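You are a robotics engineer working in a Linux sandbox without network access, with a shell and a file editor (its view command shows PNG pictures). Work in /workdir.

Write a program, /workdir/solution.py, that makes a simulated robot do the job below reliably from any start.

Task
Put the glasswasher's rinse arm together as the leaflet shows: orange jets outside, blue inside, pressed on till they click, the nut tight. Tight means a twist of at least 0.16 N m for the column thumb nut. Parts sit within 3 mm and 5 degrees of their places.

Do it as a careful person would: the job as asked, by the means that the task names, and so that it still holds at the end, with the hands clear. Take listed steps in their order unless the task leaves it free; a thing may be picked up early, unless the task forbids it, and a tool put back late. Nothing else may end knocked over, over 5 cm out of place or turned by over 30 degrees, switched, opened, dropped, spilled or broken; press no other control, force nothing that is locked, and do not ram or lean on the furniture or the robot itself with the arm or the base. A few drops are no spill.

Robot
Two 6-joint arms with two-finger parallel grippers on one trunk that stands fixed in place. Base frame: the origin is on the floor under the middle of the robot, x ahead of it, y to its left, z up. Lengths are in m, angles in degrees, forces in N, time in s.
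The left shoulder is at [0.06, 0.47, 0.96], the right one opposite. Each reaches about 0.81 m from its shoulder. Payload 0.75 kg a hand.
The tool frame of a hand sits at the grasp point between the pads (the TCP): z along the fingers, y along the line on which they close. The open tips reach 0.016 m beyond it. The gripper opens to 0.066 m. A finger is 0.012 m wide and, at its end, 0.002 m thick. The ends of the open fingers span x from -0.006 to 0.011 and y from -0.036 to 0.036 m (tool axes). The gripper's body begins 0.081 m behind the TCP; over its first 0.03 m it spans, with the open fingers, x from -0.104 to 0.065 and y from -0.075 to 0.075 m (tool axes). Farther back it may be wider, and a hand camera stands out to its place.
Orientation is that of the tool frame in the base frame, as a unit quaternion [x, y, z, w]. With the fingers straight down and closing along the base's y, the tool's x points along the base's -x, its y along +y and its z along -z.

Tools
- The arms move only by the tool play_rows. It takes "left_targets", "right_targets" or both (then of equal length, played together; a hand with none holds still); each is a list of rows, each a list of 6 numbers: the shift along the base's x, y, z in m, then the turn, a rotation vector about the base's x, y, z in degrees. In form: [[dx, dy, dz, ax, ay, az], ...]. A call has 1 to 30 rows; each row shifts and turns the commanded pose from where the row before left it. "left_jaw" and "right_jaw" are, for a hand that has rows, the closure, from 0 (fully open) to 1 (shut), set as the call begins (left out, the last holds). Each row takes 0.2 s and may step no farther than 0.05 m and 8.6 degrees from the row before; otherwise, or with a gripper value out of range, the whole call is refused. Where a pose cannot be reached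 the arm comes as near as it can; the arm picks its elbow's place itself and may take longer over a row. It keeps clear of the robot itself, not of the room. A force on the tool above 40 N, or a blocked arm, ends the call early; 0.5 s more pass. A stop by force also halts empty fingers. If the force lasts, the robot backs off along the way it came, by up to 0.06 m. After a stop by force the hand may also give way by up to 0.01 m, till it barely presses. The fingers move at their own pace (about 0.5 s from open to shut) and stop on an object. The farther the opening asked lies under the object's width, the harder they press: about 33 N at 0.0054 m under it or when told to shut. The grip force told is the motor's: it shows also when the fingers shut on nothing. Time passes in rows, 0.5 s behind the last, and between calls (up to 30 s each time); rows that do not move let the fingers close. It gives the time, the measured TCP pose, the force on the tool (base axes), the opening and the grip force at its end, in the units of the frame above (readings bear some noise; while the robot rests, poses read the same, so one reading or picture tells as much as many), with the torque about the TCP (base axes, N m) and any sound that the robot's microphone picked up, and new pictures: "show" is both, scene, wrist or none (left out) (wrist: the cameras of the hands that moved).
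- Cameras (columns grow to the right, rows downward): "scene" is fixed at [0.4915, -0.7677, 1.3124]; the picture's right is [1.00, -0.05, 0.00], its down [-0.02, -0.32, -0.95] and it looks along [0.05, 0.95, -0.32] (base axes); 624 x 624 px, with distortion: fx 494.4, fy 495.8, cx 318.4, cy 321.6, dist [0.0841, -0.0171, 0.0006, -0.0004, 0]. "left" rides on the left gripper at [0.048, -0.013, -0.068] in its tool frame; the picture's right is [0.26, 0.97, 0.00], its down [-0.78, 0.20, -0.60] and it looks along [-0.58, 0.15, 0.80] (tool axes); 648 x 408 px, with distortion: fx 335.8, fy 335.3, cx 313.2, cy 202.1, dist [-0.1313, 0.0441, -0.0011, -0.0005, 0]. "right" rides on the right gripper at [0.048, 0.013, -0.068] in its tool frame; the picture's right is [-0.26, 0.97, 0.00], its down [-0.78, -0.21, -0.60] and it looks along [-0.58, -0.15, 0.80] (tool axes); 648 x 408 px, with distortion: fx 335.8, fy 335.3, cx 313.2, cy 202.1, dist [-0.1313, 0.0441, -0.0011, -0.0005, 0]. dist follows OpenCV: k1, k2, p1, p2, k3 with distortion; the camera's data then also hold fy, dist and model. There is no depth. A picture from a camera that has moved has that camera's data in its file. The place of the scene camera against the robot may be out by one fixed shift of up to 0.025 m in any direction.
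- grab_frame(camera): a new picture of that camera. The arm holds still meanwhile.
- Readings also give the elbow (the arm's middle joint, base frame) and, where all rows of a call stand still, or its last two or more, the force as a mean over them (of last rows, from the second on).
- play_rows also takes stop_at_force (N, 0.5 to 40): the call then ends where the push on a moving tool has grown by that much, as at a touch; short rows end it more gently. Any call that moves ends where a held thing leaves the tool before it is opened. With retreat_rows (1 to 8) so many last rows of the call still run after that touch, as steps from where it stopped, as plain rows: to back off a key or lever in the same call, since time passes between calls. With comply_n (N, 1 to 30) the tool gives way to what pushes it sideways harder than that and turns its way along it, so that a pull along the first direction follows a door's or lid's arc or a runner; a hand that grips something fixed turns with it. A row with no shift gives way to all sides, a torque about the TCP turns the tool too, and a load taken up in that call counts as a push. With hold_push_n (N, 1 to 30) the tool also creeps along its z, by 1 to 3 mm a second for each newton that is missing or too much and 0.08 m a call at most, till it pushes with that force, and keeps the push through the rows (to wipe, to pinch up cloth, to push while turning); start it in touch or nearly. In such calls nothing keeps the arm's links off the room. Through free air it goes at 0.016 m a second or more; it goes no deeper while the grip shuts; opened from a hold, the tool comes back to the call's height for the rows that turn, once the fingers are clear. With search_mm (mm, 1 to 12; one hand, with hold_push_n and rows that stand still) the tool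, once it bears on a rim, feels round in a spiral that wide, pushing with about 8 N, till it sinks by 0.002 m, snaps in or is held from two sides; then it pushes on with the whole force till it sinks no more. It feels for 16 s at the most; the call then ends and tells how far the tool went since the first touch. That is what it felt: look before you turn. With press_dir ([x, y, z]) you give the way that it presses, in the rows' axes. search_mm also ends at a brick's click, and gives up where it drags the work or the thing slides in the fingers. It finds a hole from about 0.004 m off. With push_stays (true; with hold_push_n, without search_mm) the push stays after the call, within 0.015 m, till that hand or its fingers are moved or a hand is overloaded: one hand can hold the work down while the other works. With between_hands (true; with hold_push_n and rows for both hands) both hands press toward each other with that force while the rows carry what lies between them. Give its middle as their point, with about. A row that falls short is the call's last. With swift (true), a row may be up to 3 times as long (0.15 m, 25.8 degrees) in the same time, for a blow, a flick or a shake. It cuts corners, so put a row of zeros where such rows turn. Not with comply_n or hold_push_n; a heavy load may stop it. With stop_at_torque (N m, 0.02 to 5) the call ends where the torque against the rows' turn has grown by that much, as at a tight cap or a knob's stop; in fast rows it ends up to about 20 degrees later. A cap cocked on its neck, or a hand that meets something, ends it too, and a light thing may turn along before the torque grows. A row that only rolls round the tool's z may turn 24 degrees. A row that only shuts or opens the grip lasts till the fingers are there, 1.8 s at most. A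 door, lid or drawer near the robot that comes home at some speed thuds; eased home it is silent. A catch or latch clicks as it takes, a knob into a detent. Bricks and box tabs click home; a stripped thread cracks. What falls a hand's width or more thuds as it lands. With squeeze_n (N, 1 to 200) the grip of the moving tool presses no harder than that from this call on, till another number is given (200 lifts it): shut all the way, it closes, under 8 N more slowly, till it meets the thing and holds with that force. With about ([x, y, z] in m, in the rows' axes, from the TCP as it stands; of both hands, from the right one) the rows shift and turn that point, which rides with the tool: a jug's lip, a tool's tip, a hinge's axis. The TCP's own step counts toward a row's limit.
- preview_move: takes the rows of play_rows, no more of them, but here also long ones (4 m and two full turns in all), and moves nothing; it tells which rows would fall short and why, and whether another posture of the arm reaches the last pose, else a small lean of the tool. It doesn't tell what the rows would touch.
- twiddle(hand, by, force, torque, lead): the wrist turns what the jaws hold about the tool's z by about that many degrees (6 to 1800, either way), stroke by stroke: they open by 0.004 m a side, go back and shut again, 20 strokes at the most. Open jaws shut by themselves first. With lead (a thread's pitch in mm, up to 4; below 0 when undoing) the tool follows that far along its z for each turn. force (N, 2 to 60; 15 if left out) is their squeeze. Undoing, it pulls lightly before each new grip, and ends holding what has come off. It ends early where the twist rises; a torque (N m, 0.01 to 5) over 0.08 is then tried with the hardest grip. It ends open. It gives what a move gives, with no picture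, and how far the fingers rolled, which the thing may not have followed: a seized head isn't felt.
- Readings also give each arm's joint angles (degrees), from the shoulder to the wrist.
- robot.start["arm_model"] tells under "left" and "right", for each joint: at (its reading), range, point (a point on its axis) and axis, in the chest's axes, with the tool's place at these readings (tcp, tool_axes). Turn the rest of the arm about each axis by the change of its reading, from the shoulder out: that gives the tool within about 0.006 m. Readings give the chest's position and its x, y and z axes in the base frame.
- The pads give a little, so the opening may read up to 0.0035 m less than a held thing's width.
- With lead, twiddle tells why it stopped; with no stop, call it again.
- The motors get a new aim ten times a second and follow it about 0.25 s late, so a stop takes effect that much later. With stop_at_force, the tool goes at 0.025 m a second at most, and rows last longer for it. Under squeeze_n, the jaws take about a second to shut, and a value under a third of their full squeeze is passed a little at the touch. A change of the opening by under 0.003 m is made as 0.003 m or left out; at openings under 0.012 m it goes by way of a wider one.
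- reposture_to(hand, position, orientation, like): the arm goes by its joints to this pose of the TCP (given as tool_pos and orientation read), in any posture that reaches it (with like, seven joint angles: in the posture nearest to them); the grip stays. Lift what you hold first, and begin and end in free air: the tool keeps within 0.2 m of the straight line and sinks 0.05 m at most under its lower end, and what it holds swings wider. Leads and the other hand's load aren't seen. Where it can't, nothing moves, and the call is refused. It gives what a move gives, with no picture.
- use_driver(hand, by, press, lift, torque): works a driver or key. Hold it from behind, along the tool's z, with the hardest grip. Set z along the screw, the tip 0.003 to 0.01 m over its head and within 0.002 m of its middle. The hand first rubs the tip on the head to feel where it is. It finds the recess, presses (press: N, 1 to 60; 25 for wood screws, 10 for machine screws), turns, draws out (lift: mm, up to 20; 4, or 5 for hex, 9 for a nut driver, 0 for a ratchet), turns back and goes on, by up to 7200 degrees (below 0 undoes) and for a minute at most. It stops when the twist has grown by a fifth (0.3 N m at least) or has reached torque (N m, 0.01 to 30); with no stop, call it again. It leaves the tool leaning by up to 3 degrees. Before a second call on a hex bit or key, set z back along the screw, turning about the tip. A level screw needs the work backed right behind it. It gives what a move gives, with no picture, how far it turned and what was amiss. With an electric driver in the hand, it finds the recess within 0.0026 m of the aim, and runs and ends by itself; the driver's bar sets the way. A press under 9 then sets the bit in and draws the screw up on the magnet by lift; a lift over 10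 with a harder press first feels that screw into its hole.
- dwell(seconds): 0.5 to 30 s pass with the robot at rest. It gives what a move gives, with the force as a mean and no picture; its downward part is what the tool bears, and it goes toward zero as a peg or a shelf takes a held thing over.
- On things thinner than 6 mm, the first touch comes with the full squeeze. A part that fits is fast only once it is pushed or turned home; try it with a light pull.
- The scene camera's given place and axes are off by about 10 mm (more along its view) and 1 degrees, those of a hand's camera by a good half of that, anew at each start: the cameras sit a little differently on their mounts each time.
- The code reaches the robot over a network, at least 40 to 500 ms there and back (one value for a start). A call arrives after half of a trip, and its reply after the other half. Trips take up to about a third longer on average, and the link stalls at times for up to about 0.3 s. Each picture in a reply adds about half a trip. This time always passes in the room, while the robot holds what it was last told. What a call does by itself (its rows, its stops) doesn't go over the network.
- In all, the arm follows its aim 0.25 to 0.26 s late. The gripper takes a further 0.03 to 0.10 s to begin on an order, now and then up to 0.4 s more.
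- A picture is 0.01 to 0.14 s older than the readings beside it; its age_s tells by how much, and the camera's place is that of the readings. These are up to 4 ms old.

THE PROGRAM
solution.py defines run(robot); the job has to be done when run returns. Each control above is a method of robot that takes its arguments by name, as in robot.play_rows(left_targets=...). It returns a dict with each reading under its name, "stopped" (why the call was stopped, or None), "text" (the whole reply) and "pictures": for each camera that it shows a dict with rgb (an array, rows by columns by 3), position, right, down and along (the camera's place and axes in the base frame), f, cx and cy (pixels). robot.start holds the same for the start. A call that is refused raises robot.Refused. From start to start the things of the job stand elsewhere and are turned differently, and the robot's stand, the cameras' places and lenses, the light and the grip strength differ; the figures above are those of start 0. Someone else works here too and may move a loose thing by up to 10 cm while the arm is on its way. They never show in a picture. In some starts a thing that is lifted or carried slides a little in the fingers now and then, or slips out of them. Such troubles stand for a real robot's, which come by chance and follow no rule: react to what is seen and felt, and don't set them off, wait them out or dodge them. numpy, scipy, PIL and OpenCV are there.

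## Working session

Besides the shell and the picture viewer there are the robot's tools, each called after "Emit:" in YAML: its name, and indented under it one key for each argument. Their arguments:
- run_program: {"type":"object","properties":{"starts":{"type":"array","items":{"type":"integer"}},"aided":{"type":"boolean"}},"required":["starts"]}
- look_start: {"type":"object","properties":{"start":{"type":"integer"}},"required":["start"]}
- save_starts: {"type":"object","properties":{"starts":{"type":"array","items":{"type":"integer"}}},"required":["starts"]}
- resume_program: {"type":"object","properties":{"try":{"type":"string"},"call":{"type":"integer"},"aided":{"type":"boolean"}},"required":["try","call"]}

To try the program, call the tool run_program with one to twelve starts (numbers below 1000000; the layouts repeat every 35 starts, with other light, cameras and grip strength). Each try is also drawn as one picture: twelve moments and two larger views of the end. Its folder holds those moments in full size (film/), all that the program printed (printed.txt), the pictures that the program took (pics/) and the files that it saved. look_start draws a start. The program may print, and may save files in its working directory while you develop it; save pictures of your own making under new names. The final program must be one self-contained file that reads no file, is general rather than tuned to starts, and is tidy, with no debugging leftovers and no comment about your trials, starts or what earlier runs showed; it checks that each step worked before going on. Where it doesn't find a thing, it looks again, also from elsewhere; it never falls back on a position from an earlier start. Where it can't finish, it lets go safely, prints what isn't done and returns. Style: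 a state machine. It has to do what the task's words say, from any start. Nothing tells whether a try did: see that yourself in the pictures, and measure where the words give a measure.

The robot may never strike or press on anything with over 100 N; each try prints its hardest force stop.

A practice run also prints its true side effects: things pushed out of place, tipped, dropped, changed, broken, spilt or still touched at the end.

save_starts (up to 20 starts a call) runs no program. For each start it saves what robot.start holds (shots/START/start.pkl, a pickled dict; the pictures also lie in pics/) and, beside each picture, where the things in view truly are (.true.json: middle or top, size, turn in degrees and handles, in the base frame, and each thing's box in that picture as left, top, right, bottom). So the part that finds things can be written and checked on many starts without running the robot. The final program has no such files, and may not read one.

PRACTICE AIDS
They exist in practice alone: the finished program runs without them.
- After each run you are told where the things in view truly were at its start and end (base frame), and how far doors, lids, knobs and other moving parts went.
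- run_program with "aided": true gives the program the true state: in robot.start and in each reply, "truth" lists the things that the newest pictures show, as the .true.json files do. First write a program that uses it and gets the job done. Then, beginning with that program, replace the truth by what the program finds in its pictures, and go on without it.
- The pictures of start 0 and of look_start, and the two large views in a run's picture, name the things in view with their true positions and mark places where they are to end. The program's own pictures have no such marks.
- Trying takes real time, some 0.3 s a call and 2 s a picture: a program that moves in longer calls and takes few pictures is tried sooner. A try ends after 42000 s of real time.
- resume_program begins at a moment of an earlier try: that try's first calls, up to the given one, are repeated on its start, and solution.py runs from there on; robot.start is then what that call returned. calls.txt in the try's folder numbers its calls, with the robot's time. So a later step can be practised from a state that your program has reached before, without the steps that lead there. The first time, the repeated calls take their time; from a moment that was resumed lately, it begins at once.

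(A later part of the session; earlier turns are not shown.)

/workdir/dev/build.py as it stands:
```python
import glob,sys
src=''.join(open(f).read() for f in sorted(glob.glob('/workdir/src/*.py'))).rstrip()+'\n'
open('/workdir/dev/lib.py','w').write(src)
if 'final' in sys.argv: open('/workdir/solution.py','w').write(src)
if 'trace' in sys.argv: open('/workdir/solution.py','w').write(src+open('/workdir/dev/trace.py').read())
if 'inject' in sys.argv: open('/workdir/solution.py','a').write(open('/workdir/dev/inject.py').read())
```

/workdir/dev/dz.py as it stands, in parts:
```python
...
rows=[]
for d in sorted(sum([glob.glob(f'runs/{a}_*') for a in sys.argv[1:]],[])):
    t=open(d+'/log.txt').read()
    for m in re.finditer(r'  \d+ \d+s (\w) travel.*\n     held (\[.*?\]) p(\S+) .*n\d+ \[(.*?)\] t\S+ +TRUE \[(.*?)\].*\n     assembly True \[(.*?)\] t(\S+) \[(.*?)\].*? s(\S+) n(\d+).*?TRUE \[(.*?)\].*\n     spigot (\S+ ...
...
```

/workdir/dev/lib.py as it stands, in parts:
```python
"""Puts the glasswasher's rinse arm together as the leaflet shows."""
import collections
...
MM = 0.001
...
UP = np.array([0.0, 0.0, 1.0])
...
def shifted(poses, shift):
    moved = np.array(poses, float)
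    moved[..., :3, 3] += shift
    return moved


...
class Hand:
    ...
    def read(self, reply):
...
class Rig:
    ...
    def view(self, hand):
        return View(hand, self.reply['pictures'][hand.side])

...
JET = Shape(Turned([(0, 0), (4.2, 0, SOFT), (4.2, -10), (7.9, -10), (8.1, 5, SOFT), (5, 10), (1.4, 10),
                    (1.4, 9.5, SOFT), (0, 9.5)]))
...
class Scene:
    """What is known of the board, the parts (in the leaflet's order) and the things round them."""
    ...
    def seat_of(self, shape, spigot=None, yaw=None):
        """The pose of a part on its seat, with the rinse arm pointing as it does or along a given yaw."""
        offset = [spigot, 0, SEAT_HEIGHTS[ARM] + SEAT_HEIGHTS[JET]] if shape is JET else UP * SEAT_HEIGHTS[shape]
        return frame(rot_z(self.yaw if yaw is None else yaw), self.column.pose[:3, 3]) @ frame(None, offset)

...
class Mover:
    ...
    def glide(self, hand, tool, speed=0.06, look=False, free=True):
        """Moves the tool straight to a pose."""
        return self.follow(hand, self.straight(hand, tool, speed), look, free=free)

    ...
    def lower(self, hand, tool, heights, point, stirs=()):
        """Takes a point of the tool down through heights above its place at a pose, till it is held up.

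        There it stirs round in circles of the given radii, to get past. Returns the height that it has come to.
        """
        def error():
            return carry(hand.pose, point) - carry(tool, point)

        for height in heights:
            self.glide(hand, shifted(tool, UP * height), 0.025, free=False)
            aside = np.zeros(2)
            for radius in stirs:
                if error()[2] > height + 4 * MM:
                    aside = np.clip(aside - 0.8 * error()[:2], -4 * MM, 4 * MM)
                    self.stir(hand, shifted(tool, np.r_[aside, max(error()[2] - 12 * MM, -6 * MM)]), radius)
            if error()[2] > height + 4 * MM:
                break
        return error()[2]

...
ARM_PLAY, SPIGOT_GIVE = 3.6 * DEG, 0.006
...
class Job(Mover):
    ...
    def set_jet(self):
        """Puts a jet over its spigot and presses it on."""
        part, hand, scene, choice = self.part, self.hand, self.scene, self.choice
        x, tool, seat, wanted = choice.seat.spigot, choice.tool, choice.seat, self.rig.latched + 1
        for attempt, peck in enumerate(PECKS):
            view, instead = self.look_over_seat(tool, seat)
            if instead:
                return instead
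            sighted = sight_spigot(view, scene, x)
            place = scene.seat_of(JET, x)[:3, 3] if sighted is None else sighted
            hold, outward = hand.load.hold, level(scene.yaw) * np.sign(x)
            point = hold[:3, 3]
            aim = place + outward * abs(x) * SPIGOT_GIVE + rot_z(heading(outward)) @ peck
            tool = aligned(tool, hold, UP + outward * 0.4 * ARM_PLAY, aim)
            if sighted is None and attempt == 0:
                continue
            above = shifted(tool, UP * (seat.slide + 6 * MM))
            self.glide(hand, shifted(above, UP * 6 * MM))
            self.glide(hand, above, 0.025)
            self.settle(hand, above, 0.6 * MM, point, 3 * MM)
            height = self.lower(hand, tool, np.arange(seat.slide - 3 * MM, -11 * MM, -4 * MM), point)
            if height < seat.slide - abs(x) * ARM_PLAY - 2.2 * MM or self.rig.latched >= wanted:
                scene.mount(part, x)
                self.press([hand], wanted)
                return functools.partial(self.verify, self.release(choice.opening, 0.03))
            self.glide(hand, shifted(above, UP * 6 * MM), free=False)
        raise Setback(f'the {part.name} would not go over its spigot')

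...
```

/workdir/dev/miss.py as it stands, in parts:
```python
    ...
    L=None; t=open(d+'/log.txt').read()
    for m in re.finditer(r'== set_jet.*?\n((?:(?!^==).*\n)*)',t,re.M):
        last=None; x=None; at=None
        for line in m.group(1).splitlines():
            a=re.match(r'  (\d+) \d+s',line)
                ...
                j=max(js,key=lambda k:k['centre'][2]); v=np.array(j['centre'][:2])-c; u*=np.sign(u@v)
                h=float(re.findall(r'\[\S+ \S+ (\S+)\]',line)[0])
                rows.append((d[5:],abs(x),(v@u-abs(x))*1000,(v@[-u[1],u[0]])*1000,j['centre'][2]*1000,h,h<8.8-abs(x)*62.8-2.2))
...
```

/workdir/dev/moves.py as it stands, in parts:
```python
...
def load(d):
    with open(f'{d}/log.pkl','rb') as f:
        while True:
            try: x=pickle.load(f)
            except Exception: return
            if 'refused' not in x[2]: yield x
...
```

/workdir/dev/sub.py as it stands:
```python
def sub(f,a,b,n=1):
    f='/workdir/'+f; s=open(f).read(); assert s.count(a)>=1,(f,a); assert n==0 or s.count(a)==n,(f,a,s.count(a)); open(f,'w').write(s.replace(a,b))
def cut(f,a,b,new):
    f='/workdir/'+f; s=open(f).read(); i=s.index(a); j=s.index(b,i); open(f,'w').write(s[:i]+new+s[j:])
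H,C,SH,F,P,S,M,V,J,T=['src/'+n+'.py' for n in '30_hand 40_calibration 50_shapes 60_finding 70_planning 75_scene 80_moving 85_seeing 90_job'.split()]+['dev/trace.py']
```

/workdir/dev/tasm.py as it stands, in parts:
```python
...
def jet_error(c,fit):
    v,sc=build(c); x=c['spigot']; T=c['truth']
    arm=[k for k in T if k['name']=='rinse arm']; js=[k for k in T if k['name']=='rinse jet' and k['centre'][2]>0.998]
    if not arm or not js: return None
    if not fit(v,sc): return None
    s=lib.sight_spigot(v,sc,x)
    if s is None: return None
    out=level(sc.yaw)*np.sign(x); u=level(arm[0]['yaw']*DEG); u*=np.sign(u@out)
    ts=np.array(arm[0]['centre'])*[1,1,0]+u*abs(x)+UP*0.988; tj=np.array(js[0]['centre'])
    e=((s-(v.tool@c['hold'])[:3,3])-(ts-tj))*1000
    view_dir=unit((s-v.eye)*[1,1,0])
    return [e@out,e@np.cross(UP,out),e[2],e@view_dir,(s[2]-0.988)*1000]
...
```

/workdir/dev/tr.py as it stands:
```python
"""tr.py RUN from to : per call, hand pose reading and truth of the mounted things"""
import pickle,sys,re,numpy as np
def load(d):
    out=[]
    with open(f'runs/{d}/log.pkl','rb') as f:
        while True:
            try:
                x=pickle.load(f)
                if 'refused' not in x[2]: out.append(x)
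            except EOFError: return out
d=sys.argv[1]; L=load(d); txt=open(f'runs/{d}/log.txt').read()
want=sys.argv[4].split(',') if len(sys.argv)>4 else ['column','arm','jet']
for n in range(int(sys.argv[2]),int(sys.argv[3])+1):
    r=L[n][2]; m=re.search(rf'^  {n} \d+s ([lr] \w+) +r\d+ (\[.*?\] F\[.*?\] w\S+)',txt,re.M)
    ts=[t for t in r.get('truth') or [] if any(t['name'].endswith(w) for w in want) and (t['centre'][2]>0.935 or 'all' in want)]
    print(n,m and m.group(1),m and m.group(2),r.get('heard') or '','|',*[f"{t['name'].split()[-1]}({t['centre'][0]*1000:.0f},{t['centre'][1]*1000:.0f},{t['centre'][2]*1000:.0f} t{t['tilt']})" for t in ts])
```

```bash
cd /workdir && python dev/tr.py 032_start412 184 213 | sed -e 's/jet([34][0-9][0-9],[0-9]*,98[0-9] t[0-9]*)//g' -e 's/column([0-9,]*/col(/' | cut -c1-200
```

```text
184 r travel [249.1 50.5 1019.8] F[0 -13 -3] w14.4  | col( t0) arm(403,139,973 t0) jet(262,59,1011 t1)  
185 r glide [280.4 73.5 1012.1] F[-2 -14 -2] w14.4  | col( t0) arm(403,139,973 t0) jet(294,81,1004 t1)  
186 r glide [280.8 74.0 1008.4] F[-0 2 5] w14.4  | col( t0) arm(403,139,973 t0) jet(294,82,1000 t1)  
187 r glide [281.4 74.3 1000.7] F[0 3 6] w14.4  | col( t0) arm(403,139,974 t2) jet(295,82,993 t1)  jet(460,169,991 t2)
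188 r glide [281.1 75.2 1000.2] F[-1 2 8] w14.4  | col( t0) arm(403,139,974 t2) jet(295,83,992 t2)  jet(460,169,991 t2)
189 r glide [281.5 74.1 1006.5] F[1 1 -8] w14.4  | col( t0) arm(403,139,973 t0) jet(295,82,998 t1)  
190 r travel [247.3 58.5 1018.5] F[2 17 -1] w14.4  | col( t0) arm(403,139,973 t0) jet(260,66,1010 t1)  
191 r glide [281.9 74.2 1014.9] F[-4 -14 -2] w14.4  | col( t0) arm(403,139,973 t0) jet(295,82,1007 t1)  
192 r glide [280.9 75.3 1009.2] F[-0 2 5] w14.4  | col( t0) arm(403,139,973 t0) jet(294,83,1001 t1)  
193 r settle [280.5 75.4 1008.4] F[-0 1 4] w14.4  | col( t0) arm(403,139,973 t0) jet(294,83,1000 t1)  
194 r glide [280.5 75.8 1000.6] F[-0 2 6] w14.4  | col( t0) arm(403,139,974 t2) jet(294,84,993 t1)  jet(460,169,991 t2)
195 r glide [280.1 76.0 1000.0] F[-1 4 8] w14.4  | col( t0) arm(403,139,974 t2) jet(294,84,992 t2)  jet(460,169,991 t2)
196 r glide [280.0 74.3 1006.4] F[1 1 -8] w14.4  | col( t0) arm(403,139,973 t0) jet(293,82,998 t1)  
197 r travel [249.3 57.9 1017.6] F[2 17 -1] w14.4  | col( t0) arm(403,139,973 t0) jet(262,66,1010 t1)  
198 r glide [279.5 73.2 1015.5] F[-2 -14 -1] w14.4  | col( t0) arm(403,139,973 t0) jet(293,81,1008 t1)  
199 r glide [278.8 73.8 1009.6] F[0 2 6] w14.4  | col( t0) arm(403,139,973 t0) jet(292,82,1002 t1)  
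200 r glide [278.9 74.0 1002.6] F[-2 2 5] w14.4  | col( t0) arm(403,139,973 t0) jet(293,82,995 t1)  
201 r glide [279.0 73.4 1008.9] F[1 2 -7] w14.4  | col( t0) arm(403,139,973 t0) jet(292,82,1001 t1)  
202 r travel [247.7 56.6 1018.4] F[2 18 -0] w14.4  | col( t0) arm(403,139,973 t0) jet(261,65,1010 t1)  
203 r glide [280.7 71.1 1016.7] F[-4 -15 -1] w14.4  | col( t0) arm(403,139,973 t0) jet(294,79,1009 t1)  
204 r glide [280.6 72.4 1010.6] F[-1 2 5] w14.4  | col( t0) arm(403,139,973 t0) jet(294,80,1003 t1)  
205 r settle [280.0 71.7 1005.1] F[-2 -11 -1] w14.4  | col( t0) arm(403,139,973 t0) jet(293,80,997 t1)  
206 r settle [279.5 73.5 1005.8] F[-0 -0 4] w14.4  | col( t0) arm(403,139,973 t0) jet(293,82,998 t1)  
207 r settle [280.7 73.2 1006.1] F[1 5 4] w14.4  | col( t0) arm(403,139,973 t0) jet(294,81,998 t1)  
208 r settle [280.0 72.6 1004.7] F[1 -1 0] w14.4  | col( t0) arm(403,139,973 t0) jet(293,81,997 t1)  
209 r glide [279.1 72.9 1000.9] F[-1 2 5] w14.4  | col( t0) arm(403,140,973 t0) jet(293,81,993 t1)  
210 r glide [279.4 71.8 996.5] F[0 0 3] w14.4  | col( t0) arm(403,139,974 t0) jet(293,80,989 t1)  
211 r glide [278.5 73.6 993.2] F[-1 -2 3] w14.4  | col( t0) arm(403,139,974 t2) jet(292,81,985 t1)  jet(460,169,991 t2)
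212 r glide [277.9 74.5 992.4] F[-1 -2 7] w14.4  | col( t0) arm(403,139,974 t2) jet(291,83,985 t1)  jet(460,168,991 t2)
213 r glide [280.3 72.1 1009.8] F[0 1 -7] w14.4  | col( t0) arm(403,139,973 t0) jet(293,80,1002 t1)  
```

```bash
cd /workdir && cat > dev/hits.py <<'EOF'
"""hits.py RUNS : per descent of a jet, the read height, and by the truth how far it was over its spigot"""
import pickle,sys,re,glob,numpy as np
def load(d):
    out=[]
    with open(f'{d}/log.pkl','rb') as f:
        while True:
            try:
                x=pickle.load(f)
                if 'refused' not in x[2]: out.append(x)
            except EOFError: return out
rows=[]
for d in sorted(sum([glob.glob(f'runs/{a}_*') for a in sys.argv[1:]],[])):
    L=None; t=open(d+'/log.txt').read()
    for m in re.finditer(r'== set_jet.*?\n((?:(?!^==).*\n)*)',t,re.M):
        last=x=None; zs=[]
        for line in m.group(1).splitlines():
            a=re.match(r'  (\d+) \d+s \w \w+ +r\d+ \[\S+ \S+ (\S+)\]',line)
            if a: last=int(a.group(1)); zs.append(float(a.group(2)))
            if line.startswith('     spigot'): x=float(line.split()[1])
            if line.startswith('     settled'): zs=zs[-1:]; at=last
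            if line.startswith('     lowered'):
                L=L or load(d); T=L[last][2].get('truth') or []; T0=L[at][2].get('truth') or []
                arm=[k for k in T if k['name']=='rinse arm']; j0=[k for k in T0 if k['name']=='rinse jet' and k['centre'][2]>0.992]
                if not arm or not j0: continue
                p=max(j0,key=lambda k:k['centre'][2])['centre']; j=min([k for k in T if k['name']=='rinse jet'],key=lambda k:np.linalg.norm(np.subtract(k['centre'],p)))
                h=float(re.findall(r'\[\S+ \S+ (\S+)\]',line)[0]); tl=arm[0]['tilt']
                rows.append((d[5:],abs(x),h,j['centre'][2]*1000-988+abs(x)*17.45*tl-(arm[0]['centre'][2]*1000-973),tl,len(zs)-1,zs[-2]-zs[-1],j['centre'][2]*1000-988-h))
for x in(0.065,0.125):
    R=[r for r in rows if r[1]==x]; on=[r for r in R if r[3]<3.5]; off=[r for r in R if r[3]>=3.5]
    print(x,'thr %.1f'%(8.8-x*62.8-2.2),'on',len(on),np.percentile([r[2] for r in on],[0,5,50,95,100]).round(1),'tilts',np.bincount([r[4] for r in on]),'last step',np.percentile([r[6] for r in on],[50,90,100]).round(1))
    print('  highest on',[(r[0][:3]+r[0][-3:],r[2],round(r[7],1)) for r in sorted(on,key=lambda r:-r[2])[:8]])
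    for r in off: print('  off',r[0],'read %.1f over %.1f tilt %d steps %d last %.1f dz %.1f'%r[2:])
EOF
python dev/hits.py 025 026 027 028 029 031 032
```

```text
0.065 thr 2.5 on 118 [-3.7 -2.3 -1.2  0.   2.4] tilts [ 1  0 45 68  4] last step [1.1 2.2 3.2]
  highest on [('025389', 2.4, -1.4), ('028707', 0.6, -1.6), ('027463', 0.4, -1.4), ('026411', 0.3, -1.3), ('029718', 0.1, -0.1), ('027461', -0.0, -2.0), ('031727', 0.0, -1.0), ('027474', -0.1, -0.9)]
  off 025_start389 read 5.0 over 7.4 tilt 3 steps 3 last 0.6 dz 0.0
  off 026_start411 read 6.9 over 8.4 tilt 3 steps 2 last 0.7 dz -0.9
  off 027_start476 read 6.2 over 6.0 tilt 0 steps 2 last 3.5 dz -0.2
  off 028_start711 read 5.2 over 6.3 tilt 2 steps 3 last 0.4 dz -0.2
  off 029_start718 read 7.6 over 8.3 tilt 2 steps 2 last 1.6 dz -0.6
  off 032_start714 read 7.0 over 8.3 tilt 2 steps 2 last 0.9 dz 0.0
0.125 thr -1.2 on 125 [-7.3 -5.9 -4.2 -1.1  2.4] tilts [ 2  1 15 63 44] last step [0.9 1.7 4. ]
  highest on [('029712', 2.4, -1.4), ('027468', 2.2, -1.2), ('032412', -0.1, -2.9), ('029714', -0.6, -2.4), ('032727', -0.6, -3.4), ('032412', -0.9, -0.1), ('025384', -1.1, -1.9), ('027375', -1.1, -1.9)]
  off 025_start389 read 1.3 over 8.7 tilt 4 steps 4 last 0.4 dz -0.3
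  off 026_start412 read 4.3 over 7.5 tilt 3 steps 3 last 0.8 dz -2.3
  off 026_start412 read 6.0 over 8.5 tilt 3 steps 2 last 1.9 dz -3.0
  off 026_start412 read 7.0 over 9.5 tilt 3 steps 2 last 1.7 dz -3.0
  off 026_start412 read 4.2 over 7.5 tilt 3 steps 3 last 0.8 dz -2.2
  off 026_start412 read 7.4 over 7.4 tilt 2 steps 2 last 0.4 dz -3.4
  off 026_start412 read 6.3 over 8.4 tilt 2 steps 2 last 2.5 dz -1.3
  off 027_start375 read 6.5 over 8.4 tilt 2 steps 2 last 2.6 dz -1.5
  off 027_start468 read 4.7 over 7.4 tilt 2 steps 3 last 1.0 dz -0.7
  off 027_start468 read 6.1 over 7.2 tilt 1 steps 2 last 3.3 dz -0.1
  off 027_start476 read 4.9 over 9.5 tilt 3 steps 3 last 0.7 dz -0.9
  off 027_start476 read 4.0 over 8.5 tilt 3 steps 3 last 1.1 dz -1.0
  off 027_start476 read 4.9 over 9.5 tilt 3 steps 3 last 0.6 dz -0.9
  off 028_start710 read 0.1 over 9.7 tilt 4 steps 4 last 0.4 dz 1.9
  off 031_start727 read 5.9 over 8.5 tilt 3 steps 2 last 1.1 dz -2.9
  off 031_start727 read 10.1 over 7.2 tilt 1 steps 1 last 3.5 dz -4.1
  off 031_start727 read 6.9 over 8.5 tilt 3 steps 2 last 1.0 dz -3.9
  off 031_start727 read 7.2 over 8.5 tilt 3 steps 2 last 1.1 dz -4.2
  off 031_start727 read 6.7 over 8.5 tilt 3 steps 2 last 2.1 dz -3.7
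  off 031_start727 read 5.2 over 8.7 tilt 4 steps 3 last 0.6 dz -4.2
  off 032_start412 read 7.3 over 7.4 tilt 2 steps 2 last 0.6 dz -3.3
  off 032_start412 read 8.2 over 7.4 tilt 2 steps 2 last 1.4 dz -4.2
  off 032_start412 read 6.3 over 6.4 tilt 2 steps 2 last 2.5 dz -3.3
  off 032_start412 read 10.1 over 7.2 tilt 1 steps 1 last 7.1 dz -4.1
  off 032_start412 read 8.1 over 7.4 tilt 2 steps 2 last 0.4 dz -4.1
  off 032_start412 read 8.1 over 9.5 tilt 3 steps 2 last 1.0 dz -4.1
  off 032_start412 read 8.1 over 7.4 tilt 2 steps 2 last 0.5 dz -4.1
  off 032_start412 read 7.8 over 7.4 tilt 2 steps 2 last 0.6 dz -3.8
  off 032_start412 read 10.0 over 7.0 tilt 0 steps 1 last 7.0 dz -3.0
  off 032_start412 read 7.7 over 8.4 tilt 2 steps 2 last 1.1 dz -2.7
  off 032_start412 read 7.8 over 8.4 tilt 2 steps 2 last 1.6 dz -2.8
  off 032_start412 read 3.0 over 6.4 tilt 2 steps 3 last 1.9 dz 0.0
  off 032_start412 read 12.2 over 12.0 tilt 0 steps 1 last 3.7 dz -0.2
  off 032_start412 read 11.0 over 11.0 tilt 0 steps 1 last 2.9 dz 0.0
  off 032_start412 read 10.0 over 10.0 tilt 0 steps 1 last 4.1 dz 0.0
  off 032_start727 read 10.1 over 8.2 tilt 1 steps 1 last 3.2 dz -3.1
  off 032_start727 read 9.9 over 9.4 tilt 2 steps 1 last 4.5 dz -3.9
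  off 032_start727 read 6.4 over 7.5 tilt 3 steps 2 last 0.5 dz -4.4
  off 032_start727 read 7.7 over 9.5 tilt 3 steps 2 last 1.6 dz -3.7
  off 032_start727 read 10.1 over 7.2 tilt 1 steps 1 last 1.9 dz -4.1
  off 032_start727 read 8.3 over 9.5 tilt 3 steps 2 last 1.2 dz -4.3
```

```bash
cd /workdir/dev && cat > e2.py <<'EOF'
from sub import *
sub(M,'''        for height in heights:
            self.glide(hand, shifted(tool, UP * height), 0.025, free=False)
''','''        for height in heights:
            before = error()[2]
            self.glide(hand, shifted(tool, UP * height), 0.025, free=False)
''')
sub(M,'''            if error()[2] > height + 4 * MM:
                break
''','''            if error()[2] > height + 4 * MM and (stirs or error()[2] > before - 2 * MM):
                break
''')
sub(J,'''        """Puts a jet over its spigot and presses it on."""
''','''        """Puts a jet over its spigot and presses it on.

        If the jet misses and is held up too high, the spigot is nearer to the camera than it looks.
        """
''')
sub(J,'''        x, tool, seat, wanted = choice.seat.spigot, choice.tool, choice.seat, self.rig.latched + 1
''','''        x, tool, seat, wanted = choice.seat.spigot, choice.tool, choice.seat, self.rig.latched + 1
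        rise = 0.0
''')
sub(J,'''            place = scene.seat_of(JET, x)[:3, 3] if sighted is None else sighted
''','''            place = scene.seat_of(JET, x)[:3, 3] if sighted is None else sighted
            place = place + rise * (view.eye - place) / (view.eye - place)[2]
''')
sub(J,'''            self.glide(hand, shifted(above, UP * 6 * MM), free=False)
''','''            rise = np.clip(rise + 0.7 * (height - seat.slide + 0.7 * abs(x) * ARM_PLAY), 0, 4 * MM)
            self.glide(hand, shifted(above, UP * 6 * MM), free=False)
''')
EOF
python e2.py; sleep 500; cat mk.txt | grep runs/ | tr '\n' ' '
```

```text
runs/028_start701 23 runs/028_start700 25 runs/028_start702 19 runs/028_start703 19 runs/028_start704 21 runs/028_start705 24 runs/028_start706 22 runs/028_start707 17 runs/028_start708 21 runs/028_start709 19 runs/028_start710 28 runs/028_start711 21 runs/029_start713 19 runs/029_start712 25 runs/029_start714 27 runs/029_start715 23 runs/029_start716 20 runs/029_start717 23 runs/029_start718 25 runs/029_start719 21 
```

```bash
cd /workdir/dev && while pgrep -f mkset.py >/dev/null; do sleep 5; done; python build.py; (OMP_NUM_THREADS=1 python tasm.py "[(1,),(2,)]" > a0.txt &); OMP_NUM_THREADS=1 python tasm.py "[(3,),(3,1.0)]" > a1.txt; sleep 5; cat a0.txt a1.txt
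```

```text
(1,) 156 117 mean [-0.04 -0.01 -0.61  0.22  0.13] sd [0.59 0.72 0.88 0.67 0.78] r50/90/max [0.8  1.43 2.02] |z|90/max [1.6 3.9]
    L27 031_start727r[-1.4 -0.5 -3.6] 032_start412r[-1.5 -1.2 -2.3] 032_start727r[-1.9  0.  -3.9]
(2,) 156 117 mean [-0.05  0.   -0.62  0.22  0.13] sd [0.59 0.71 0.9  0.65 0.9 ] r50/90/max [0.8  1.43 2.01] |z|90/max [1.7 4.1]
    L27 031_start727r[-1.7 -0.6 -4.1] 032_start412r[-1.1 -1.1 -1.6] 032_start727r[-1.9 -0.  -3.8]
(3,) 156 117 mean [-0.06  0.   -0.63  0.23  0.11] sd [0.59 0.71 0.92 0.66 0.95] r50/90/max [0.79 1.41 2.01] |z|90/max [1.7 4.3]
    L27 031_start727r[-1.8 -0.6 -4.3] 032_start412r[-1.  -1.  -1.3] 032_start727r[-1.9 -0.1 -3.9]
(3, 1.0) 156 117 mean [-0.05  0.01 -0.63  0.23  0.11] sd [0.59 0.71 0.92 0.66 0.94] r50/90/max [0.8  1.44 2.01] |z|90/max [1.7 4.3]
    L27 031_start727r[-1.7 -0.6 -4.3] 032_start412r[-1.  -1.  -1.4] 032_start727r[-1.8 -0.  -3.7]
```

```bash
cd /workdir
cd dev && python build.py trace && python unused.py; cd .. && python -c "import ast;ast.parse(open('solution.py').read())"; awk 'length>120' dev/lib.py | head; ls STOP 2>/dev/null
```

```text
unused def run 2615
unused local eye in edges 751
```

Emit:
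run_program:
  starts: [727,412,762,797,765,766]
  aided: true

```text
start 727: the program ran to its end; ended at 814 s after 460 calls; force stops 0; side effects: none; picture: runs/033_start727/film.png
truly, at the start (base frame, m): rinse column middle [0.354, 0.142, 0.96], turned -136.0 degrees; bearing ring middle [0.429, 0.396, 0.918], turned 85.0 degrees; rinse arm middle [0.587, 0.266, 0.925], turned 96.0 degrees; thrust collar middle [0.62, 0.069, 0.905], turned -15.0 degrees; rinse jet middle [0.502, -0.166, 0.908], turned -52.0 degrees; rinse jet middle [0.424, 0.325, 0.92], turned 96.0 degrees; rinse jet middle [0.497, -0.001, 0.92], turned -34.0 degrees; rinse jet middle [0.518, 0.295, 0.92], turned -28.0 degrees; column thumb nut middle [0.363, -0.174, 0.907], turned -51.0 degrees; rinse parts board middle [0.47, 0.14, 0.909], turned -90.0 degrees; cup of grounds middle [0.67, 0.33, 0.933], turned -90.0 degrees
truly, at the end (base frame, m): rinse column middle [0.406, 0.142, 0.96], turned -135.0 degrees; rinse arm middle [0.407, 0.143, 0.973], turned 16.0 degrees; rinse jet middle [0.286, 0.109, 0.988], turned -135.0 degrees; rinse jet middle [0.344, 0.125, 0.988], turned -166.0 degrees; rinse jet middle [0.469, 0.161, 0.988], turned 156.0 degrees; rinse jet middle [0.527, 0.177, 0.988], turned -179.0 degrees; column thumb nut middle [0.406, 0.142, 1.004], turned -92.0 degrees; teal t-shirt middle [0.398, 0.584, 0.932], its own corners (two of the hem, then the upper outer ends) [[0.319, 0.579, 0.901], [0.391, 0.589, 0.901], [0.448, 0.486, 0.901], [0.343, 0.661, 0.901]], the middle of its top edge [0.482, 0.562, 0.905], 20% lying open; bench brush middle [0.55, 0.52, 0.907], turned -82.0 degrees; cupping bowl middle [0.58, 0.71, 0.931],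 turned -90.0 degrees
truly, parts that move: grinder crank turns from 0 (shut) to 360 (open) degrees: -0 at the start, -0 to -0 on the way, -0 at the end; print key slides from 0 (shut) to 3 (open) mm: -0 at the start, -0 to -0 on the way, -0 at the end
Setback: the orange jet would not go over its spigot.
The rinse arm is put together.

start 412: the program ran to its end; ended at 725 s after 417 calls; force stops 0; side effects: none; picture: runs/033_start412/film.png
truly, at the start (base frame, m): rinse column middle [0.354, 0.142, 0.96], turned -136.0 degrees; bearing ring middle [0.429, 0.396, 0.918], turned 85.0 degrees; rinse arm middle [0.587, 0.266, 0.925], turned 96.0 degrees; thrust collar middle [0.62, 0.069, 0.905], turned -15.0 degrees; rinse jet middle [0.502, -0.166, 0.908], turned -52.0 degrees; rinse jet middle [0.424, 0.325, 0.92], turned 96.0 degrees; rinse jet middle [0.497, -0.001, 0.92], turned -34.0 degrees; rinse jet middle [0.518, 0.295, 0.92], turned -28.0 degrees; column thumb nut middle [0.363, -0.174, 0.907], turned -51.0 degrees; rinse parts board middle [0.47, 0.14, 0.909], turned -90.0 degrees
truly, at the end (base frame, m): rinse column middle [0.403, 0.139, 0.96], turned -136.0 degrees; rinse arm middle [0.403, 0.14, 0.973], turned 46.0 degrees; thrust collar middle [0.403, 0.139, 0.991], turned 1.0 degrees; rinse jet middle [0.316, 0.051, 0.988], turned 163.0 degrees; rinse jet middle [0.358, 0.093, 0.988], turned -150.0 degrees; rinse jet middle [0.449, 0.186, 0.988], turned -178.0 degrees; rinse jet middle [0.491, 0.229, 0.988], turned 180.0 degrees; column thumb nut middle [0.403, 0.139, 1.004], turned 32.0 degrees; teal t-shirt middle [0.398, 0.584, 0.932], its own corners (two of the hem, then the upper outer ends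) [[0.319, 0.579, 0.901], [0.391, 0.589, 0.901], [0.448, 0.486, 0.901], [0.343, 0.661, 0.901]], the middle of its top edge [0.482, 0.562, 0.905], 20% lying open; bench brush middle [0.55, 0.52, 0.907], turned -82.0 degrees; cupping bowl middle [0.58, 0.71, 0.931], turned -90.0 degrees
truly, parts that move: grinder crank turns from 0 (shut) to 360 (open) degrees: -0 at the start, -0 to -0 on the way, -0 at the end; print key slides from 0 (shut) to 3 (open) mm: -0 at the start, -0 to -0 on the way, -0 at the end; label printer cover turns from 0 (shut) to 95 (open) degrees: -0 at the start, -0 to -0 on the way, -0 at the end
The rinse arm is put together.

start 762: the program ran to its end; ended at 1198 s after 608 calls; force stops 0; side effects: none; picture: runs/033_start762/film.png
truly, at the start (base frame, m): rinse column middle [0.354, 0.142, 0.96], turned -136.0 degrees; bearing ring middle [0.429, 0.396, 0.918], turned 85.0 degrees; rinse arm middle [0.587, 0.266, 0.925], turned 96.0 degrees; thrust collar middle [0.62, 0.069, 0.905], turned -15.0 degrees; rinse jet middle [0.502, -0.166, 0.908], turned -52.0 degrees; rinse jet middle [0.497, -0.001, 0.92], turned -34.0 degrees; rinse jet middle [0.518, 0.295, 0.92], turned -28.0 degrees; column thumb nut middle [0.363, -0.174, 0.907], turned -51.0 degrees; rinse parts board middle [0.47, 0.14, 0.909], turned -90.0 degrees
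truly, at the end (base frame, m): rinse column middle [0.407, 0.14, 0.96], turned -132.0 degrees; rinse arm middle [0.407, 0.14, 0.973], turned -151.0 degrees; thrust collar middle [0.407, 0.14, 0.991], turned -5.0 degrees; rinse jet middle [0.297, 0.08, 0.988], turned -153.0 degrees; rinse jet middle [0.35, 0.109, 0.988], turned -155.0 degrees; rinse jet middle [0.464, 0.171, 0.988], turned 73.0 degrees; rinse jet middle [0.517, 0.2, 0.989], turned 50.0 degrees; column thumb nut middle [0.407, 0.14, 1.004], turned -153.0 degrees; teal t-shirt middle [0.398, 0.584, 0.932], its own corners (two of the hem, then the upper outer ends) [[0.319, 0.579, 0.901], [0.391, 0.589, 0.901], [0.448, 0.486, 0.901], [0.343, 0.661, 0.901]], the middle of its top edge [0.482, 0.562, 0.905], 20% lying open; bench brush middle [0.55, 0.52, 0.907], turned -82.0 degrees; cupping bowl middle [0.58, 0.71, 0.931], turned -90.0 degrees
truly, parts that move: grinder crank turns from 0 (shut) to 360 (open) degrees: -0 at the start, -0 to -0 on the way, -0 at the end; print key slides from 0 (shut) to 3 (open) mm: -0 at the start, -0 to -0 on the way, -0 at the end
Setback: a jet has not clicked.
Setback: the fingers missed the orange jet.
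Setback: a jet has not clicked.
Setback: a jet has not clicked.
Setback: a jet has not clicked.
Setback: a jet has not clicked.
Not done: a jet was not heard to click.

start 797: the program ran to its end; ended at 691 s after 382 calls; force stops 0; side effects: none; picture: runs/033_start797/film.png
truly, at the start (base frame, m): rinse column middle [0.354, 0.142, 0.96], turned -136.0 degrees; bearing ring middle [0.429, 0.396, 0.918], turned 85.0 degrees; rinse arm middle [0.587, 0.266, 0.925], turned 96.0 degrees; thrust collar middle [0.62, 0.069, 0.905], turned -15.0 degrees; rinse jet middle [0.502, -0.166, 0.908], turned -52.0 degrees; rinse jet middle [0.424, 0.325, 0.92], turned 96.0 degrees; rinse jet middle [0.497, -0.001, 0.92], turned -34.0 degrees; rinse jet middle [0.518, 0.295, 0.92], turned -28.0 degrees; column thumb nut middle [0.363, -0.174, 0.907], turned -51.0 degrees; teal t-shirt middle [0.398, 0.584, 0.932], its own corners (two of the hem, then the upper outer ends) [[0.319, 0.579, 0.901], [0.391, 0.589, 0.901], [0.448, 0.486, 0.901], [0.343, 0.661, 0.901]], the middle of its top edge [0.482, 0.562, 0.905], 20% lying open; folded teal t-shirt middle [0.386, 0.866, 0.952], turned -90.0 degrees; folded teal t-shirt middle [0.392, 0.86, 0.931], turned -89.0 degrees; folded teal t-shirt middle [0.395, 0.864, 0.91], turned -91.0 degrees; rinse parts board middle [0.47, 0.14, 0.909], turned -90.0 degrees; cupping bowl middle [0.58, 0.71, 0.931], turned -90.0 degrees; bench brush middle [0.55, 0.52, 0.907], turned -82.0 degrees
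truly, at the end (base frame, m): rinse column middle [0.406, 0.141, 0.96], turned -134.0 degrees; rinse arm middle [0.406, 0.14, 0.973], turned 44.0 degrees; rinse jet middle [0.316, 0.053, 0.988], turned -159.0 degrees; rinse jet middle [0.359, 0.095, 0.988], turned -147.0 degrees; rinse jet middle [0.452, 0.186, 0.988], turned 166.0 degrees; rinse jet middle [0.495, 0.227, 0.988], turned -176.0 degrees; column thumb nut middle [0.406, 0.141, 1.004], turned 34.0 degrees; teal t-shirt middle [0.398, 0.584, 0.932], its own corners (two of the hem, then the upper outer ends) [[0.319, 0.579, 0.901], [0.391, 0.589, 0.901], [0.448, 0.486, 0.901], [0.343, 0.661, 0.901]], the middle of its top edge [0.482, 0.562, 0.905], 20% lying open; bench brush middle [0.55, 0.52, 0.907], turned -82.0 degrees; cupping bowl middle [0.58, 0.71, 0.931], turned -90.0 degrees
truly, parts that move: grinder crank turns from 0 (shut) to 360 (open) degrees: -0 at the start, -0 to -0 on the way, -0 at the end; print key slides from 0 (shut) to 3 (open) mm: -0 at the start, -0 to -0 on the way, -0 at the end
The rinse arm is put together.

start 765: the program ran to its end; ended at 762 s after 427 calls; force stops 0; side effects: none; picture: runs/033_start765/film.png
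truly, at the start (base frame, m): rinse column middle [0.415, 0.117, 0.96], turned -64.0 degrees; bearing ring middle [0.4, 0.265, 0.918], turned -90.0 degrees; rinse arm middle [0.548, 0.14, 0.925], turned -90.0 degrees; thrust collar middle [0.606, 0.022, 0.912], turned -103.0 degrees; rinse jet middle [0.52, -0.097, 0.92], turned 141.0 degrees; rinse jet middle [0.392, -0.148, 0.92], turned -123.0 degrees; rinse jet middle [0.366, 0.358, 0.92], turned -69.0 degrees; column thumb nut middle [0.453, -0.178, 0.907], turned -21.0 degrees; rinse parts board middle [0.47, 0.14, 0.909], turned -90.0 degrees
truly, at the end (base frame, m): rinse column middle [0.414, 0.117, 0.96], turned -65.0 degrees; bearing ring middle [0.414, 0.116, 0.954], turned -62.0 degrees; rinse arm middle [0.414, 0.117, 0.973], turned -156.0 degrees; thrust collar middle [0.413, 0.117, 0.991], turned -109.0 degrees; rinse jet middle [0.299, 0.067, 0.988], turned -172.0 degrees; rinse jet middle [0.474, 0.143, 0.988], turned 71.0 degrees; rinse jet middle [0.354, 0.091, 0.988], turned 115.0 degrees; rinse jet middle [0.529, 0.167, 0.988], turned 58.0 degrees; column thumb nut middle [0.414, 0.117, 1.004], turned 29.0 degrees; teal t-shirt middle [0.398, 0.584, 0.932], its own corners (two of the hem, then the upper outer ends) [[0.319, 0.579, 0.901], [0.391, 0.589, 0.901], [0.448, 0.486, 0.901], [0.343, 0.661, 0.901]], the middle of its top edge [0.482, 0.562, 0.905], 20% lying open; bench brush middle [0.55, 0.52, 0.907], turned -82.0 degrees; cupping bowl middle [0.58, 0.71, 0.931], turned -90.0 degrees; rinse parts board middle [0.47, 0.14, 0.909], turned -90.0 degrees
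truly, parts that move: grinder crank turns from 0 (shut) to 360 (open) degrees: -0 at the start, -0 to -0 on the way, -0 at the end; print key slides from 0 (shut) to 3 (open) mm: -0 at the start, -0 to -0 on the way, -0 at the end
The rinse arm is put together.

start 766: the program ran to its end; ended at 715 s after 416 calls; force stops 0; side effects: none; picture: runs/033_start766/film.png
truly, at the start (base frame, m): rinse column middle [0.38, 0.15, 0.96], turned 180.0 degrees; bearing ring middle [0.337, 0.353, 0.915], turned 52.0 degrees; rinse arm middle [0.548, 0.14, 0.925], turned -90.0 degrees; thrust collar middle [0.608, 0.082, 0.911], turned -61.0 degrees; rinse jet middle [0.449, -0.195, 0.908], turned 64.0 degrees; rinse jet middle [0.483, 0.296, 0.92], turned -154.0 degrees; rinse jet middle [0.505, -0.169, 0.908], turned -36.0 degrees; rinse jet middle [0.591, 0.256, 0.92], turned -96.0 degrees; column thumb nut middle [0.518, -0.109, 0.919], turned -122.0 degrees; teal t-shirt middle [0.398, 0.584, 0.932], its own corners (two of the hem, then the upper outer ends) [[0.319, 0.58, 0.901], [0.391, 0.589, 0.901], [0.447, 0.486, 0.901], [0.343, 0.661, 0.901]], the middle of its top edge [0.482, 0.562, 0.905], 20% lying open; folded teal t-shirt middle [0.385, 0.866, 0.952], turned -90.0 degrees; folded teal t-shirt middle [0.392, 0.86, 0.931], turned -89.0 degrees; folded teal t-shirt middle [0.395, 0.865, 0.91], turned -91.0 degrees; cupping bowl middle [0.58, 0.71, 0.931], turned -90.0 degrees; bench brush middle [0.55, 0.52, 0.907], turned -82.0 degrees; cupping bowl middle [0.58, 0.815, 0.931], turned -90.0 degrees
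truly, at the end (base frame, m): rinse column middle [0.407, 0.148, 0.96], turned 180.0 degrees; rinse arm middle [0.407, 0.149, 0.973], turned -90.0 degrees; thrust collar middle [0.407, 0.148, 0.991], turned -55.0 degrees; rinse jet middle [0.408, 0.274, 0.988], turned 51.0 degrees; rinse jet middle [0.407, 0.084, 0.988], turned -166.0 degrees; rinse jet middle [0.407, 0.024, 0.988], turned -122.0 degrees; column thumb nut middle [0.407, 0.148, 1.004], turned 52.0 degrees; teal t-shirt middle [0.398, 0.584, 0.932], its own corners (two of the hem, then the upper outer ends) [[0.319, 0.58, 0.901], [0.391, 0.589, 0.901], [0.447, 0.486, 0.901], [0.343, 0.661, 0.901]], the middle of its top edge [0.482, 0.562, 0.905], 20% lying open; bench brush middle [0.55, 0.52, 0.907], turned -82.0 degrees; cupping bowl middle [0.58, 0.71, 0.931], turned -90.0 degrees
truly, parts that move: grinder crank turns from 0 (shut) to 360 (open) degrees: -0 at the start, -0 to -0 on the way, -0 at the end; print key slides from 0 (shut) to 3 (open) mm: -0 at the start, -0 to -0 on the way, -0 at the end
The rinse arm is put together.
```

```bash
cd /workdir; cp final_030.py solution.py; python dev/judge.py 033 | cut -c1-220; python dev/hits.py 033; grep -n -e "^==" -e '!!' -e PAIR -e snap runs/033_start762/log.txt | sed -n '14,75p' | cut -c1-260
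```

```text
033_start412 ring 1/954 arm 1/973 collar 0/991 nut 0/1004 jets 124/988 126/988 64/988 66/988 @-9s snap 4 pop 0 thud 0 crack 0 tau ['-0.375'] tip 4 pairs 1
033_start727 ring 0/954 arm 1/973 collar 1/991 nut 0/1004 jets 124/988 126/988 64/988 66/988 @0s snap 4 pop 0 thud 0 crack 0 tau ['-0.352'] tip 1 pairs 1
033_start762 ring 1/954 arm 0/973 collar 0/991 nut 0/1004 jets 125/988 125/989 65/988 65/988 @0s snap 4 pop 1 thud 0 crack 0 tau ['-0.385'] tip 5 pairs 7
033_start765 ring 1/954 arm 0/973 collar 1/991 nut 0/1004 jets 125/988 125/988 65/988 65/988 @0s snap 4 pop 0 thud 0 crack 0 tau ['-0.346'] tip 2 pairs 1
033_start766 ring 0/954 arm 1/973 collar 0/991 nut 0/1004 jets 124/988 126/988 64/988 66/988 @0s snap 4 pop 0 thud 0 crack 0 tau ['-0.331'] tip 2 pairs 0
033_start797 ring 1/954 arm 1/973 collar 1/991 nut 0/1004 jets 124/988 126/988 64/988 66/988 @0s snap 4 pop 0 thud 0 crack 0 tau ['-0.320'] tip 3 pairs 0
0.065 thr 2.5 on 12 [-1.8 -1.7 -1.2 -0.4 -0.3] tilts [0 0 2 9 1] last step [0.8 1.3 1.3]
  highest on [('033762', -0.3, -0.7), ('033762', -0.5, -0.5), ('033727', -0.7, -0.3), ('033727', -0.9, -0.1), ('033765', -0.9, -1.1), ('033797', -1.2, 0.2), ('033797', -1.3, -0.7), ('033412', -1.4, 0.4)]
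0.125 thr -1.2 on 17 [-6.6 -6.  -3.6 -0.1 -0.1] tilts [0 0 2 9 6] last step [0.9 1.3 1.5]
  highest on [('033727', -0.1, -3.9), ('033727', -0.1, -3.9), ('033727', -0.1, -3.9), ('033762', -0.2, -2.8), ('033727', -0.7, -4.3), ('033727', -1.7, -4.3), ('033797', -1.7, -4.3), ('033762', -2.7, -0.3)]
  off 033_start727 read 7.5 over 8.5 tilt 3 steps 2 last 1.5 dz -4.5
  off 033_start727 read 4.9 over 9.5 tilt 3 steps 3 last 0.6 dz -0.9
  off 033_start727 read 2.7 over 9.7 tilt 4 steps 3 last 2.0 dz -0.7
  off 033_start762 read 7.8 over 7.4 tilt 2 steps 2 last 1.5 dz -3.8
116:== carry rinse arm t=150 cpu=35
118:== thread_on rinse arm t=150 cpu=35
136:== verify rinse arm t=175 cpu=36
139:== choose rinse arm t=175 cpu=37
140:== look_closely blue jet t=175 cpu=37
143:== pick blue jet t=183 cpu=37
157:== carry blue jet t=197 cpu=38
159:== set_jet blue jet t=197 cpu=38
174:  90 216s l press     r3 [338.9 99.8 990.7] F[2 -6 22] w14.5  snap 
178:== verify blue jet t=220 cpu=38
181:== choose blue jet t=220 cpu=38
182:== look_closely blue jet t=220 cpu=38
185:== pick blue jet t=225 cpu=39
197:== carry blue jet t=240 cpu=44
199:== lay_down blue jet t=240 cpu=44
208:== look_closely blue jet t=253 cpu=44
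211:== pick blue jet t=255 cpu=44
223:== carry blue jet t=267 cpu=45
225:== set_jet blue jet t=267 cpu=45
240:  123 286s l press     r3 [467.1 179.8 990.7] F[10 -4 20] w14.5  snap 
243:== verify blue jet t=289 cpu=45
246:== choose blue jet t=289 cpu=46
247:== look_closely orange jet t=289 cpu=46
251:== pick orange jet t=298 cpu=46
269:== carry orange jet t=319 cpu=47
271:== set_jet orange jet t=319 cpu=47
323:== verify orange jet t=377 cpu=49
326:== choose orange jet t=377 cpu=49
327:== look_closely orange jet t=377 cpu=49
332:== pick orange jet t=389 cpu=50
349:== carry orange jet t=411 cpu=54
351:== lay_down orange jet t=411 cpu=54
360:== look_closely orange jet t=422 cpu=54
363:== pick orange jet t=428 cpu=54
378:== carry orange jet t=444 cpu=55
380:== set_jet orange jet t=444 cpu=55
404:== verify orange jet t=474 cpu=55
407:== choose orange jet t=474 cpu=56
408:== press_home orange jet t=474 cpu=56
409:     PAIR ['right cost 1.3 hold p23 at [294 79 988] yaw 73 pitch 22 open 32 q[68 36 52 -1 69 -5] seat None', 'left cost 0.7 hold p-7 at [515 196 988] yaw 103 pitch -8 open 32 q[-29 33 55 -3 88 -130] seat None']
439:  243 514s l press     r3 [512.2 203.4 993.7] F[-13 7 18] w14.2  snap 
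440:  243 514s r press     r3 [296.0 74.8 998.0] F[4 8 24] w15.1  snap 
449:!! SETBACK a jet has not clicked
450:== recover orange jet t=521 cpu=56
459:== choose orange jet t=532 cpu=56
460:== verify orange jet t=532 cpu=56
465:== choose orange jet t=539 cpu=57
466:== verify orange jet t=539 cpu=57
470:== choose orange jet t=542 cpu=57
471:== press_home orange jet t=542 cpu=57
472:     PAIR ['right cost 1.8 hold p30 at [295 77 989] yaw 29 pitch 30 open 32 q[75 35 54 -26 68 51] seat None', 'left cost 0.5 hold p15 at [515 197 989] yaw 14 pitch 15 open 32 q[-36 29 62 14 80 -48] seat None']
484:!! SETBACK the fingers missed the orange jet
485:== recover orange jet t=560 cpu=57
490:== choose orange jet t=566 cpu=57
491:== verify orange jet t=566 cpu=57
496:== choose orange jet t=575 cpu=57
497:== press_home orange jet t=575 cpu=57
498:     PAIR ['right cost 2.0 hold p30 at [295 77 989] yaw 104 pitch 30 open 32 q[61 35 55 19 68 -46] seat None', 'left cost 0.4 hold p7 at [514 198 989] yaw -1 pitch 8 open 32 q[-33 32 55 7 86 -30] seat None']
530:  297 618s l press     r3 [516.4 200.4 997.3] F[-2 2 17] w14.2  snap 
531:  297 618s r press     r3 [296.6 74.7 996.1] F[6 11 29] w14.5  snap 
542:!! SETBACK a jet has not clicked
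543:== recover orange jet t=627 cpu=58
```

```bash
cd /workdir && grep -n -e pop runs/033_start762/log.txt | cut -c1-200;  python dev/tr.py 033_start762 232 248 | sed -e 's/jet([34][0-9][0-9],[0-9]*,98[0-9] t[0-9]*)//g' -e 's/column([0-9,]*/col(/' | cut -c1-220; sed -n '471,484p' runs/033_start762/log.txt | cut -c1-200; python dev/tr.py 033_start762 256 268 | sed -e 's/jet([34][0-9][0-9],[0-9]*,98[0-9] t[0-9]*)//g' -e 's/column([0-9,]*/col(/' | cut -c1-220
```

```text
443:  245 517s l press     r3 [512.2 203.0 993.5] F[10 -5 13] w14.2  pop 
444:  245 517s r press     r3 [295.8 74.3 999.1] F[-5 -14 2] w14.8  pop 
232 l travel [513.8 201.5 1049.8] F[-18 10 -7] w31.6  | col( t0) arm(407,140,973 t0) jet(296,81,991 t1)   jet(517,199,989 t0)
233 l glide [515.0 201.5 1002.3] F[21 -12 4] w31.6  | col( t0) arm(407,140,973 t0) jet(296,81,992 t1)   jet(517,199,989 t0)
234 l settle [514.8 200.8 1005.3] F[20 -11 4] w31.6  | col( t0) arm(407,140,973 t0) jet(296,81,992 t1)   jet(517,199,989 t0)
235 l settle [514.8 200.8 1006.1] F[20 -11 4] w31.6  | col( t0) arm(407,140,973 t0) jet(296,81,993 t1)   jet(517,199,989 t0)
236 l glide [513.3 200.7 998.7] F[13 -8 5] w31.6  | col( t0) arm(407,140,973 t0) jet(296,81,993 t1)   jet(517,199,989 t0)
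237 l settle [514.1 200.3 998.4] F[11 -6 3] w31.6  | col( t0) arm(407,140,973 t0) jet(296,81,993 t1)   jet(517,199,989 t0)
238 l set_jaws [514.2 200.4 996.9] F[16 -9 5] w14.8  | col( t0) arm(407,140,974 t1) jet(296,81,994 t1)   jet(517,199,988 t0)
239 l press [513.2 202.0 996.2] F[-4 3 9] w14.8  | col( t0) arm(407,140,973 t1) jet(297,79,990 t1)   jet(516,201,988 t0)
240 l press [512.8 202.4 997.2] F[-8 5 11] w14.8  | col( t0) arm(407,140,973 t0) jet(297,78,989 t1)   jet(515,201,989 t0)
241 l press [512.5 202.7 996.6] F[10 -5 23] w14.5  | col( t0) arm(407,140,973 t0) jet(298,78,989 t1)   jet(515,202,988 t0)
242 l press [512.4 203.1 996.1] F[-8 4 17] w14.5  | col( t0) arm(407,140,973 t0) jet(298,77,989 t1)   jet(515,202,989 t0)
243 l press [512.2 203.4 993.7] F[-13 7 18] w14.2 snap | col( t0) arm(407,140,973 t0) jet(298,77,988 t1)   jet(515,203,990 t2)
244 l press [512.4 203.4 993.7] F[-1 2 28] w14.2  | col( t0) arm(407,140,973 t0) jet(298,77,988 t1)   jet(514,203,990 t2)
245 l press [512.2 203.0 993.5] F[10 -5 13] w14.2 pop | col( t0) arm(407,140,973 t0) jet(298,77,989 t0)   jet(515,203,989 t2)
246 l let_go [508.8 198.9 993.7] F[-8 3 -3] w31.9  | col( t0) arm(407,140,973 t0) jet(297,80,990 t0)   jet(517,200,989 t0)
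247 r press_home [298.2 73.3 1027.8] F[2 2 3] w31.9  | col( t0) arm(407,140,974 t0) jet(298,79,990 t0)   jet(517,200,989 t0)
248 l press_home [510.9 203.9 1024.9] F[-16 8 -6] w32.2  | col( t0) arm(407,140,973 t0) jet(298,79,989 t0)   jet(517,200,989 t0)
== press_home orange jet t=542 cpu=57
     PAIR ['right cost 1.8 hold p30 at [295 77 989] yaw 29 pitch 30 open 32 q[75 35 54 -26 68 51] seat None', 'left cost 0.5 hold p15 at [515 197 989] yaw 14 pitch 15 open 32 q[-36 29 62 14 80 -48] se
  260 546s l park      r13 [297.5 470.3 1162.0] F[8 -1 4] w66.1   
  261 552s r travel    r22 [278.5 70.7 1045.7] F[-6 -20 -6] w31.9   
     near [295.9 77.3 991.6] t0.0 d [0.8 -0.2 3.1 0.0 0.0 -0.0] s0.83 n55   TRUE [298 79 989] y-153 t0
  262 554s r glide     r4 [294.2 75.8 1009.2] F[1 2 6] w31.9   
     settled [0.3 -0.4 -2.3]
  263 555s r glide     r2 [294.6 75.5 999.8] F[6 19 4] w31.9   
  264 556s r settle    r2 [293.8 75.9 999.3] F[5 17 3] w31.9   
  265 558s r settle    r2 [293.9 76.1 997.8] F[6 23 4] w31.9   
  266 559s r settle    r2 [293.8 75.6 998.0] F[1 3 -5] w31.9   
     settled [-0.1 -0.6 -4.5]
  267 560s r set_jaws  r3 [293.4 75.3 998.7] F[2 4 -0] w24.4   
!! SETBACK the fingers missed the orange jet
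256 r take_command [297.7 67.4 1053.3] F[-4 -10 -4] w43.8  | col( t0) arm(407,140,973 t0) jet(298,79,989 t0)   jet(517,200,989 t0)
257 r park [298.5 -471.7 1159.7] F[9 0 7] w43.8  | col( t0) arm(407,140,973 t0) jet(298,79,989 t0)   jet(517,200,989 t0)
258 l travel [523.9 231.5 1054.0] F[24 -7 6] w66.1  | col( t0) arm(407,140,973 t0) jet(298,79,989 t0)   jet(517,200,989 t0)
259 l travel [307.4 82.1 1062.6] F[12 -15 3] w66.1  | col( t0) arm(407,140,973 t0) jet(298,79,989 t0)  
260 l park [297.5 470.3 1162.0] F[8 -1 4] w66.1  | col( t0) arm(407,140,973 t0) jet(298,79,989 t0)  
261 r travel [278.5 70.7 1045.7] F[-6 -20 -6] w31.9  | col( t0) arm(407,140,973 t0) jet(298,79,989 t0)   jet(517,200,989 t0)
262 r glide [294.2 75.8 1009.2] F[1 2 6] w31.9  | col( t0) arm(407,140,973 t0) jet(298,79,989 t0)   jet(517,200,989 t0)
263 r glide [294.6 75.5 999.8] F[6 19 4] w31.9  | col( t0) arm(407,140,973 t0) jet(298,79,989 t0)   jet(517,200,989 t0)
264 r settle [293.8 75.9 999.3] F[5 17 3] w31.9  | col( t0) arm(407,140,973 t0) jet(298,79,989 t0)   jet(517,200,989 t0)
265 r settle [293.9 76.1 997.8] F[6 23 4] w31.9  | col( t0) arm(407,140,973 t0) jet(298,79,989 t0)   jet(517,200,989 t0)
266 r settle [293.8 75.6 998.0] F[1 3 -5] w31.9  | col( t0) arm(407,140,973 t0) jet(298,79,989 t0)   jet(517,200,989 t0)
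267 r set_jaws [293.4 75.3 998.7] F[2 4 -0] w24.4  | col( t0) arm(407,140,974 t0) jet(299,78,990 t0)   jet(516,202,989 t0)
268 r draw_off [293.5 75.4 1000.8] F[-1 -4 -7] w36.5  | col( t0) arm(407,140,973 t0) jet(299,78,989 t0)   jet(516,202,989 t0)
```

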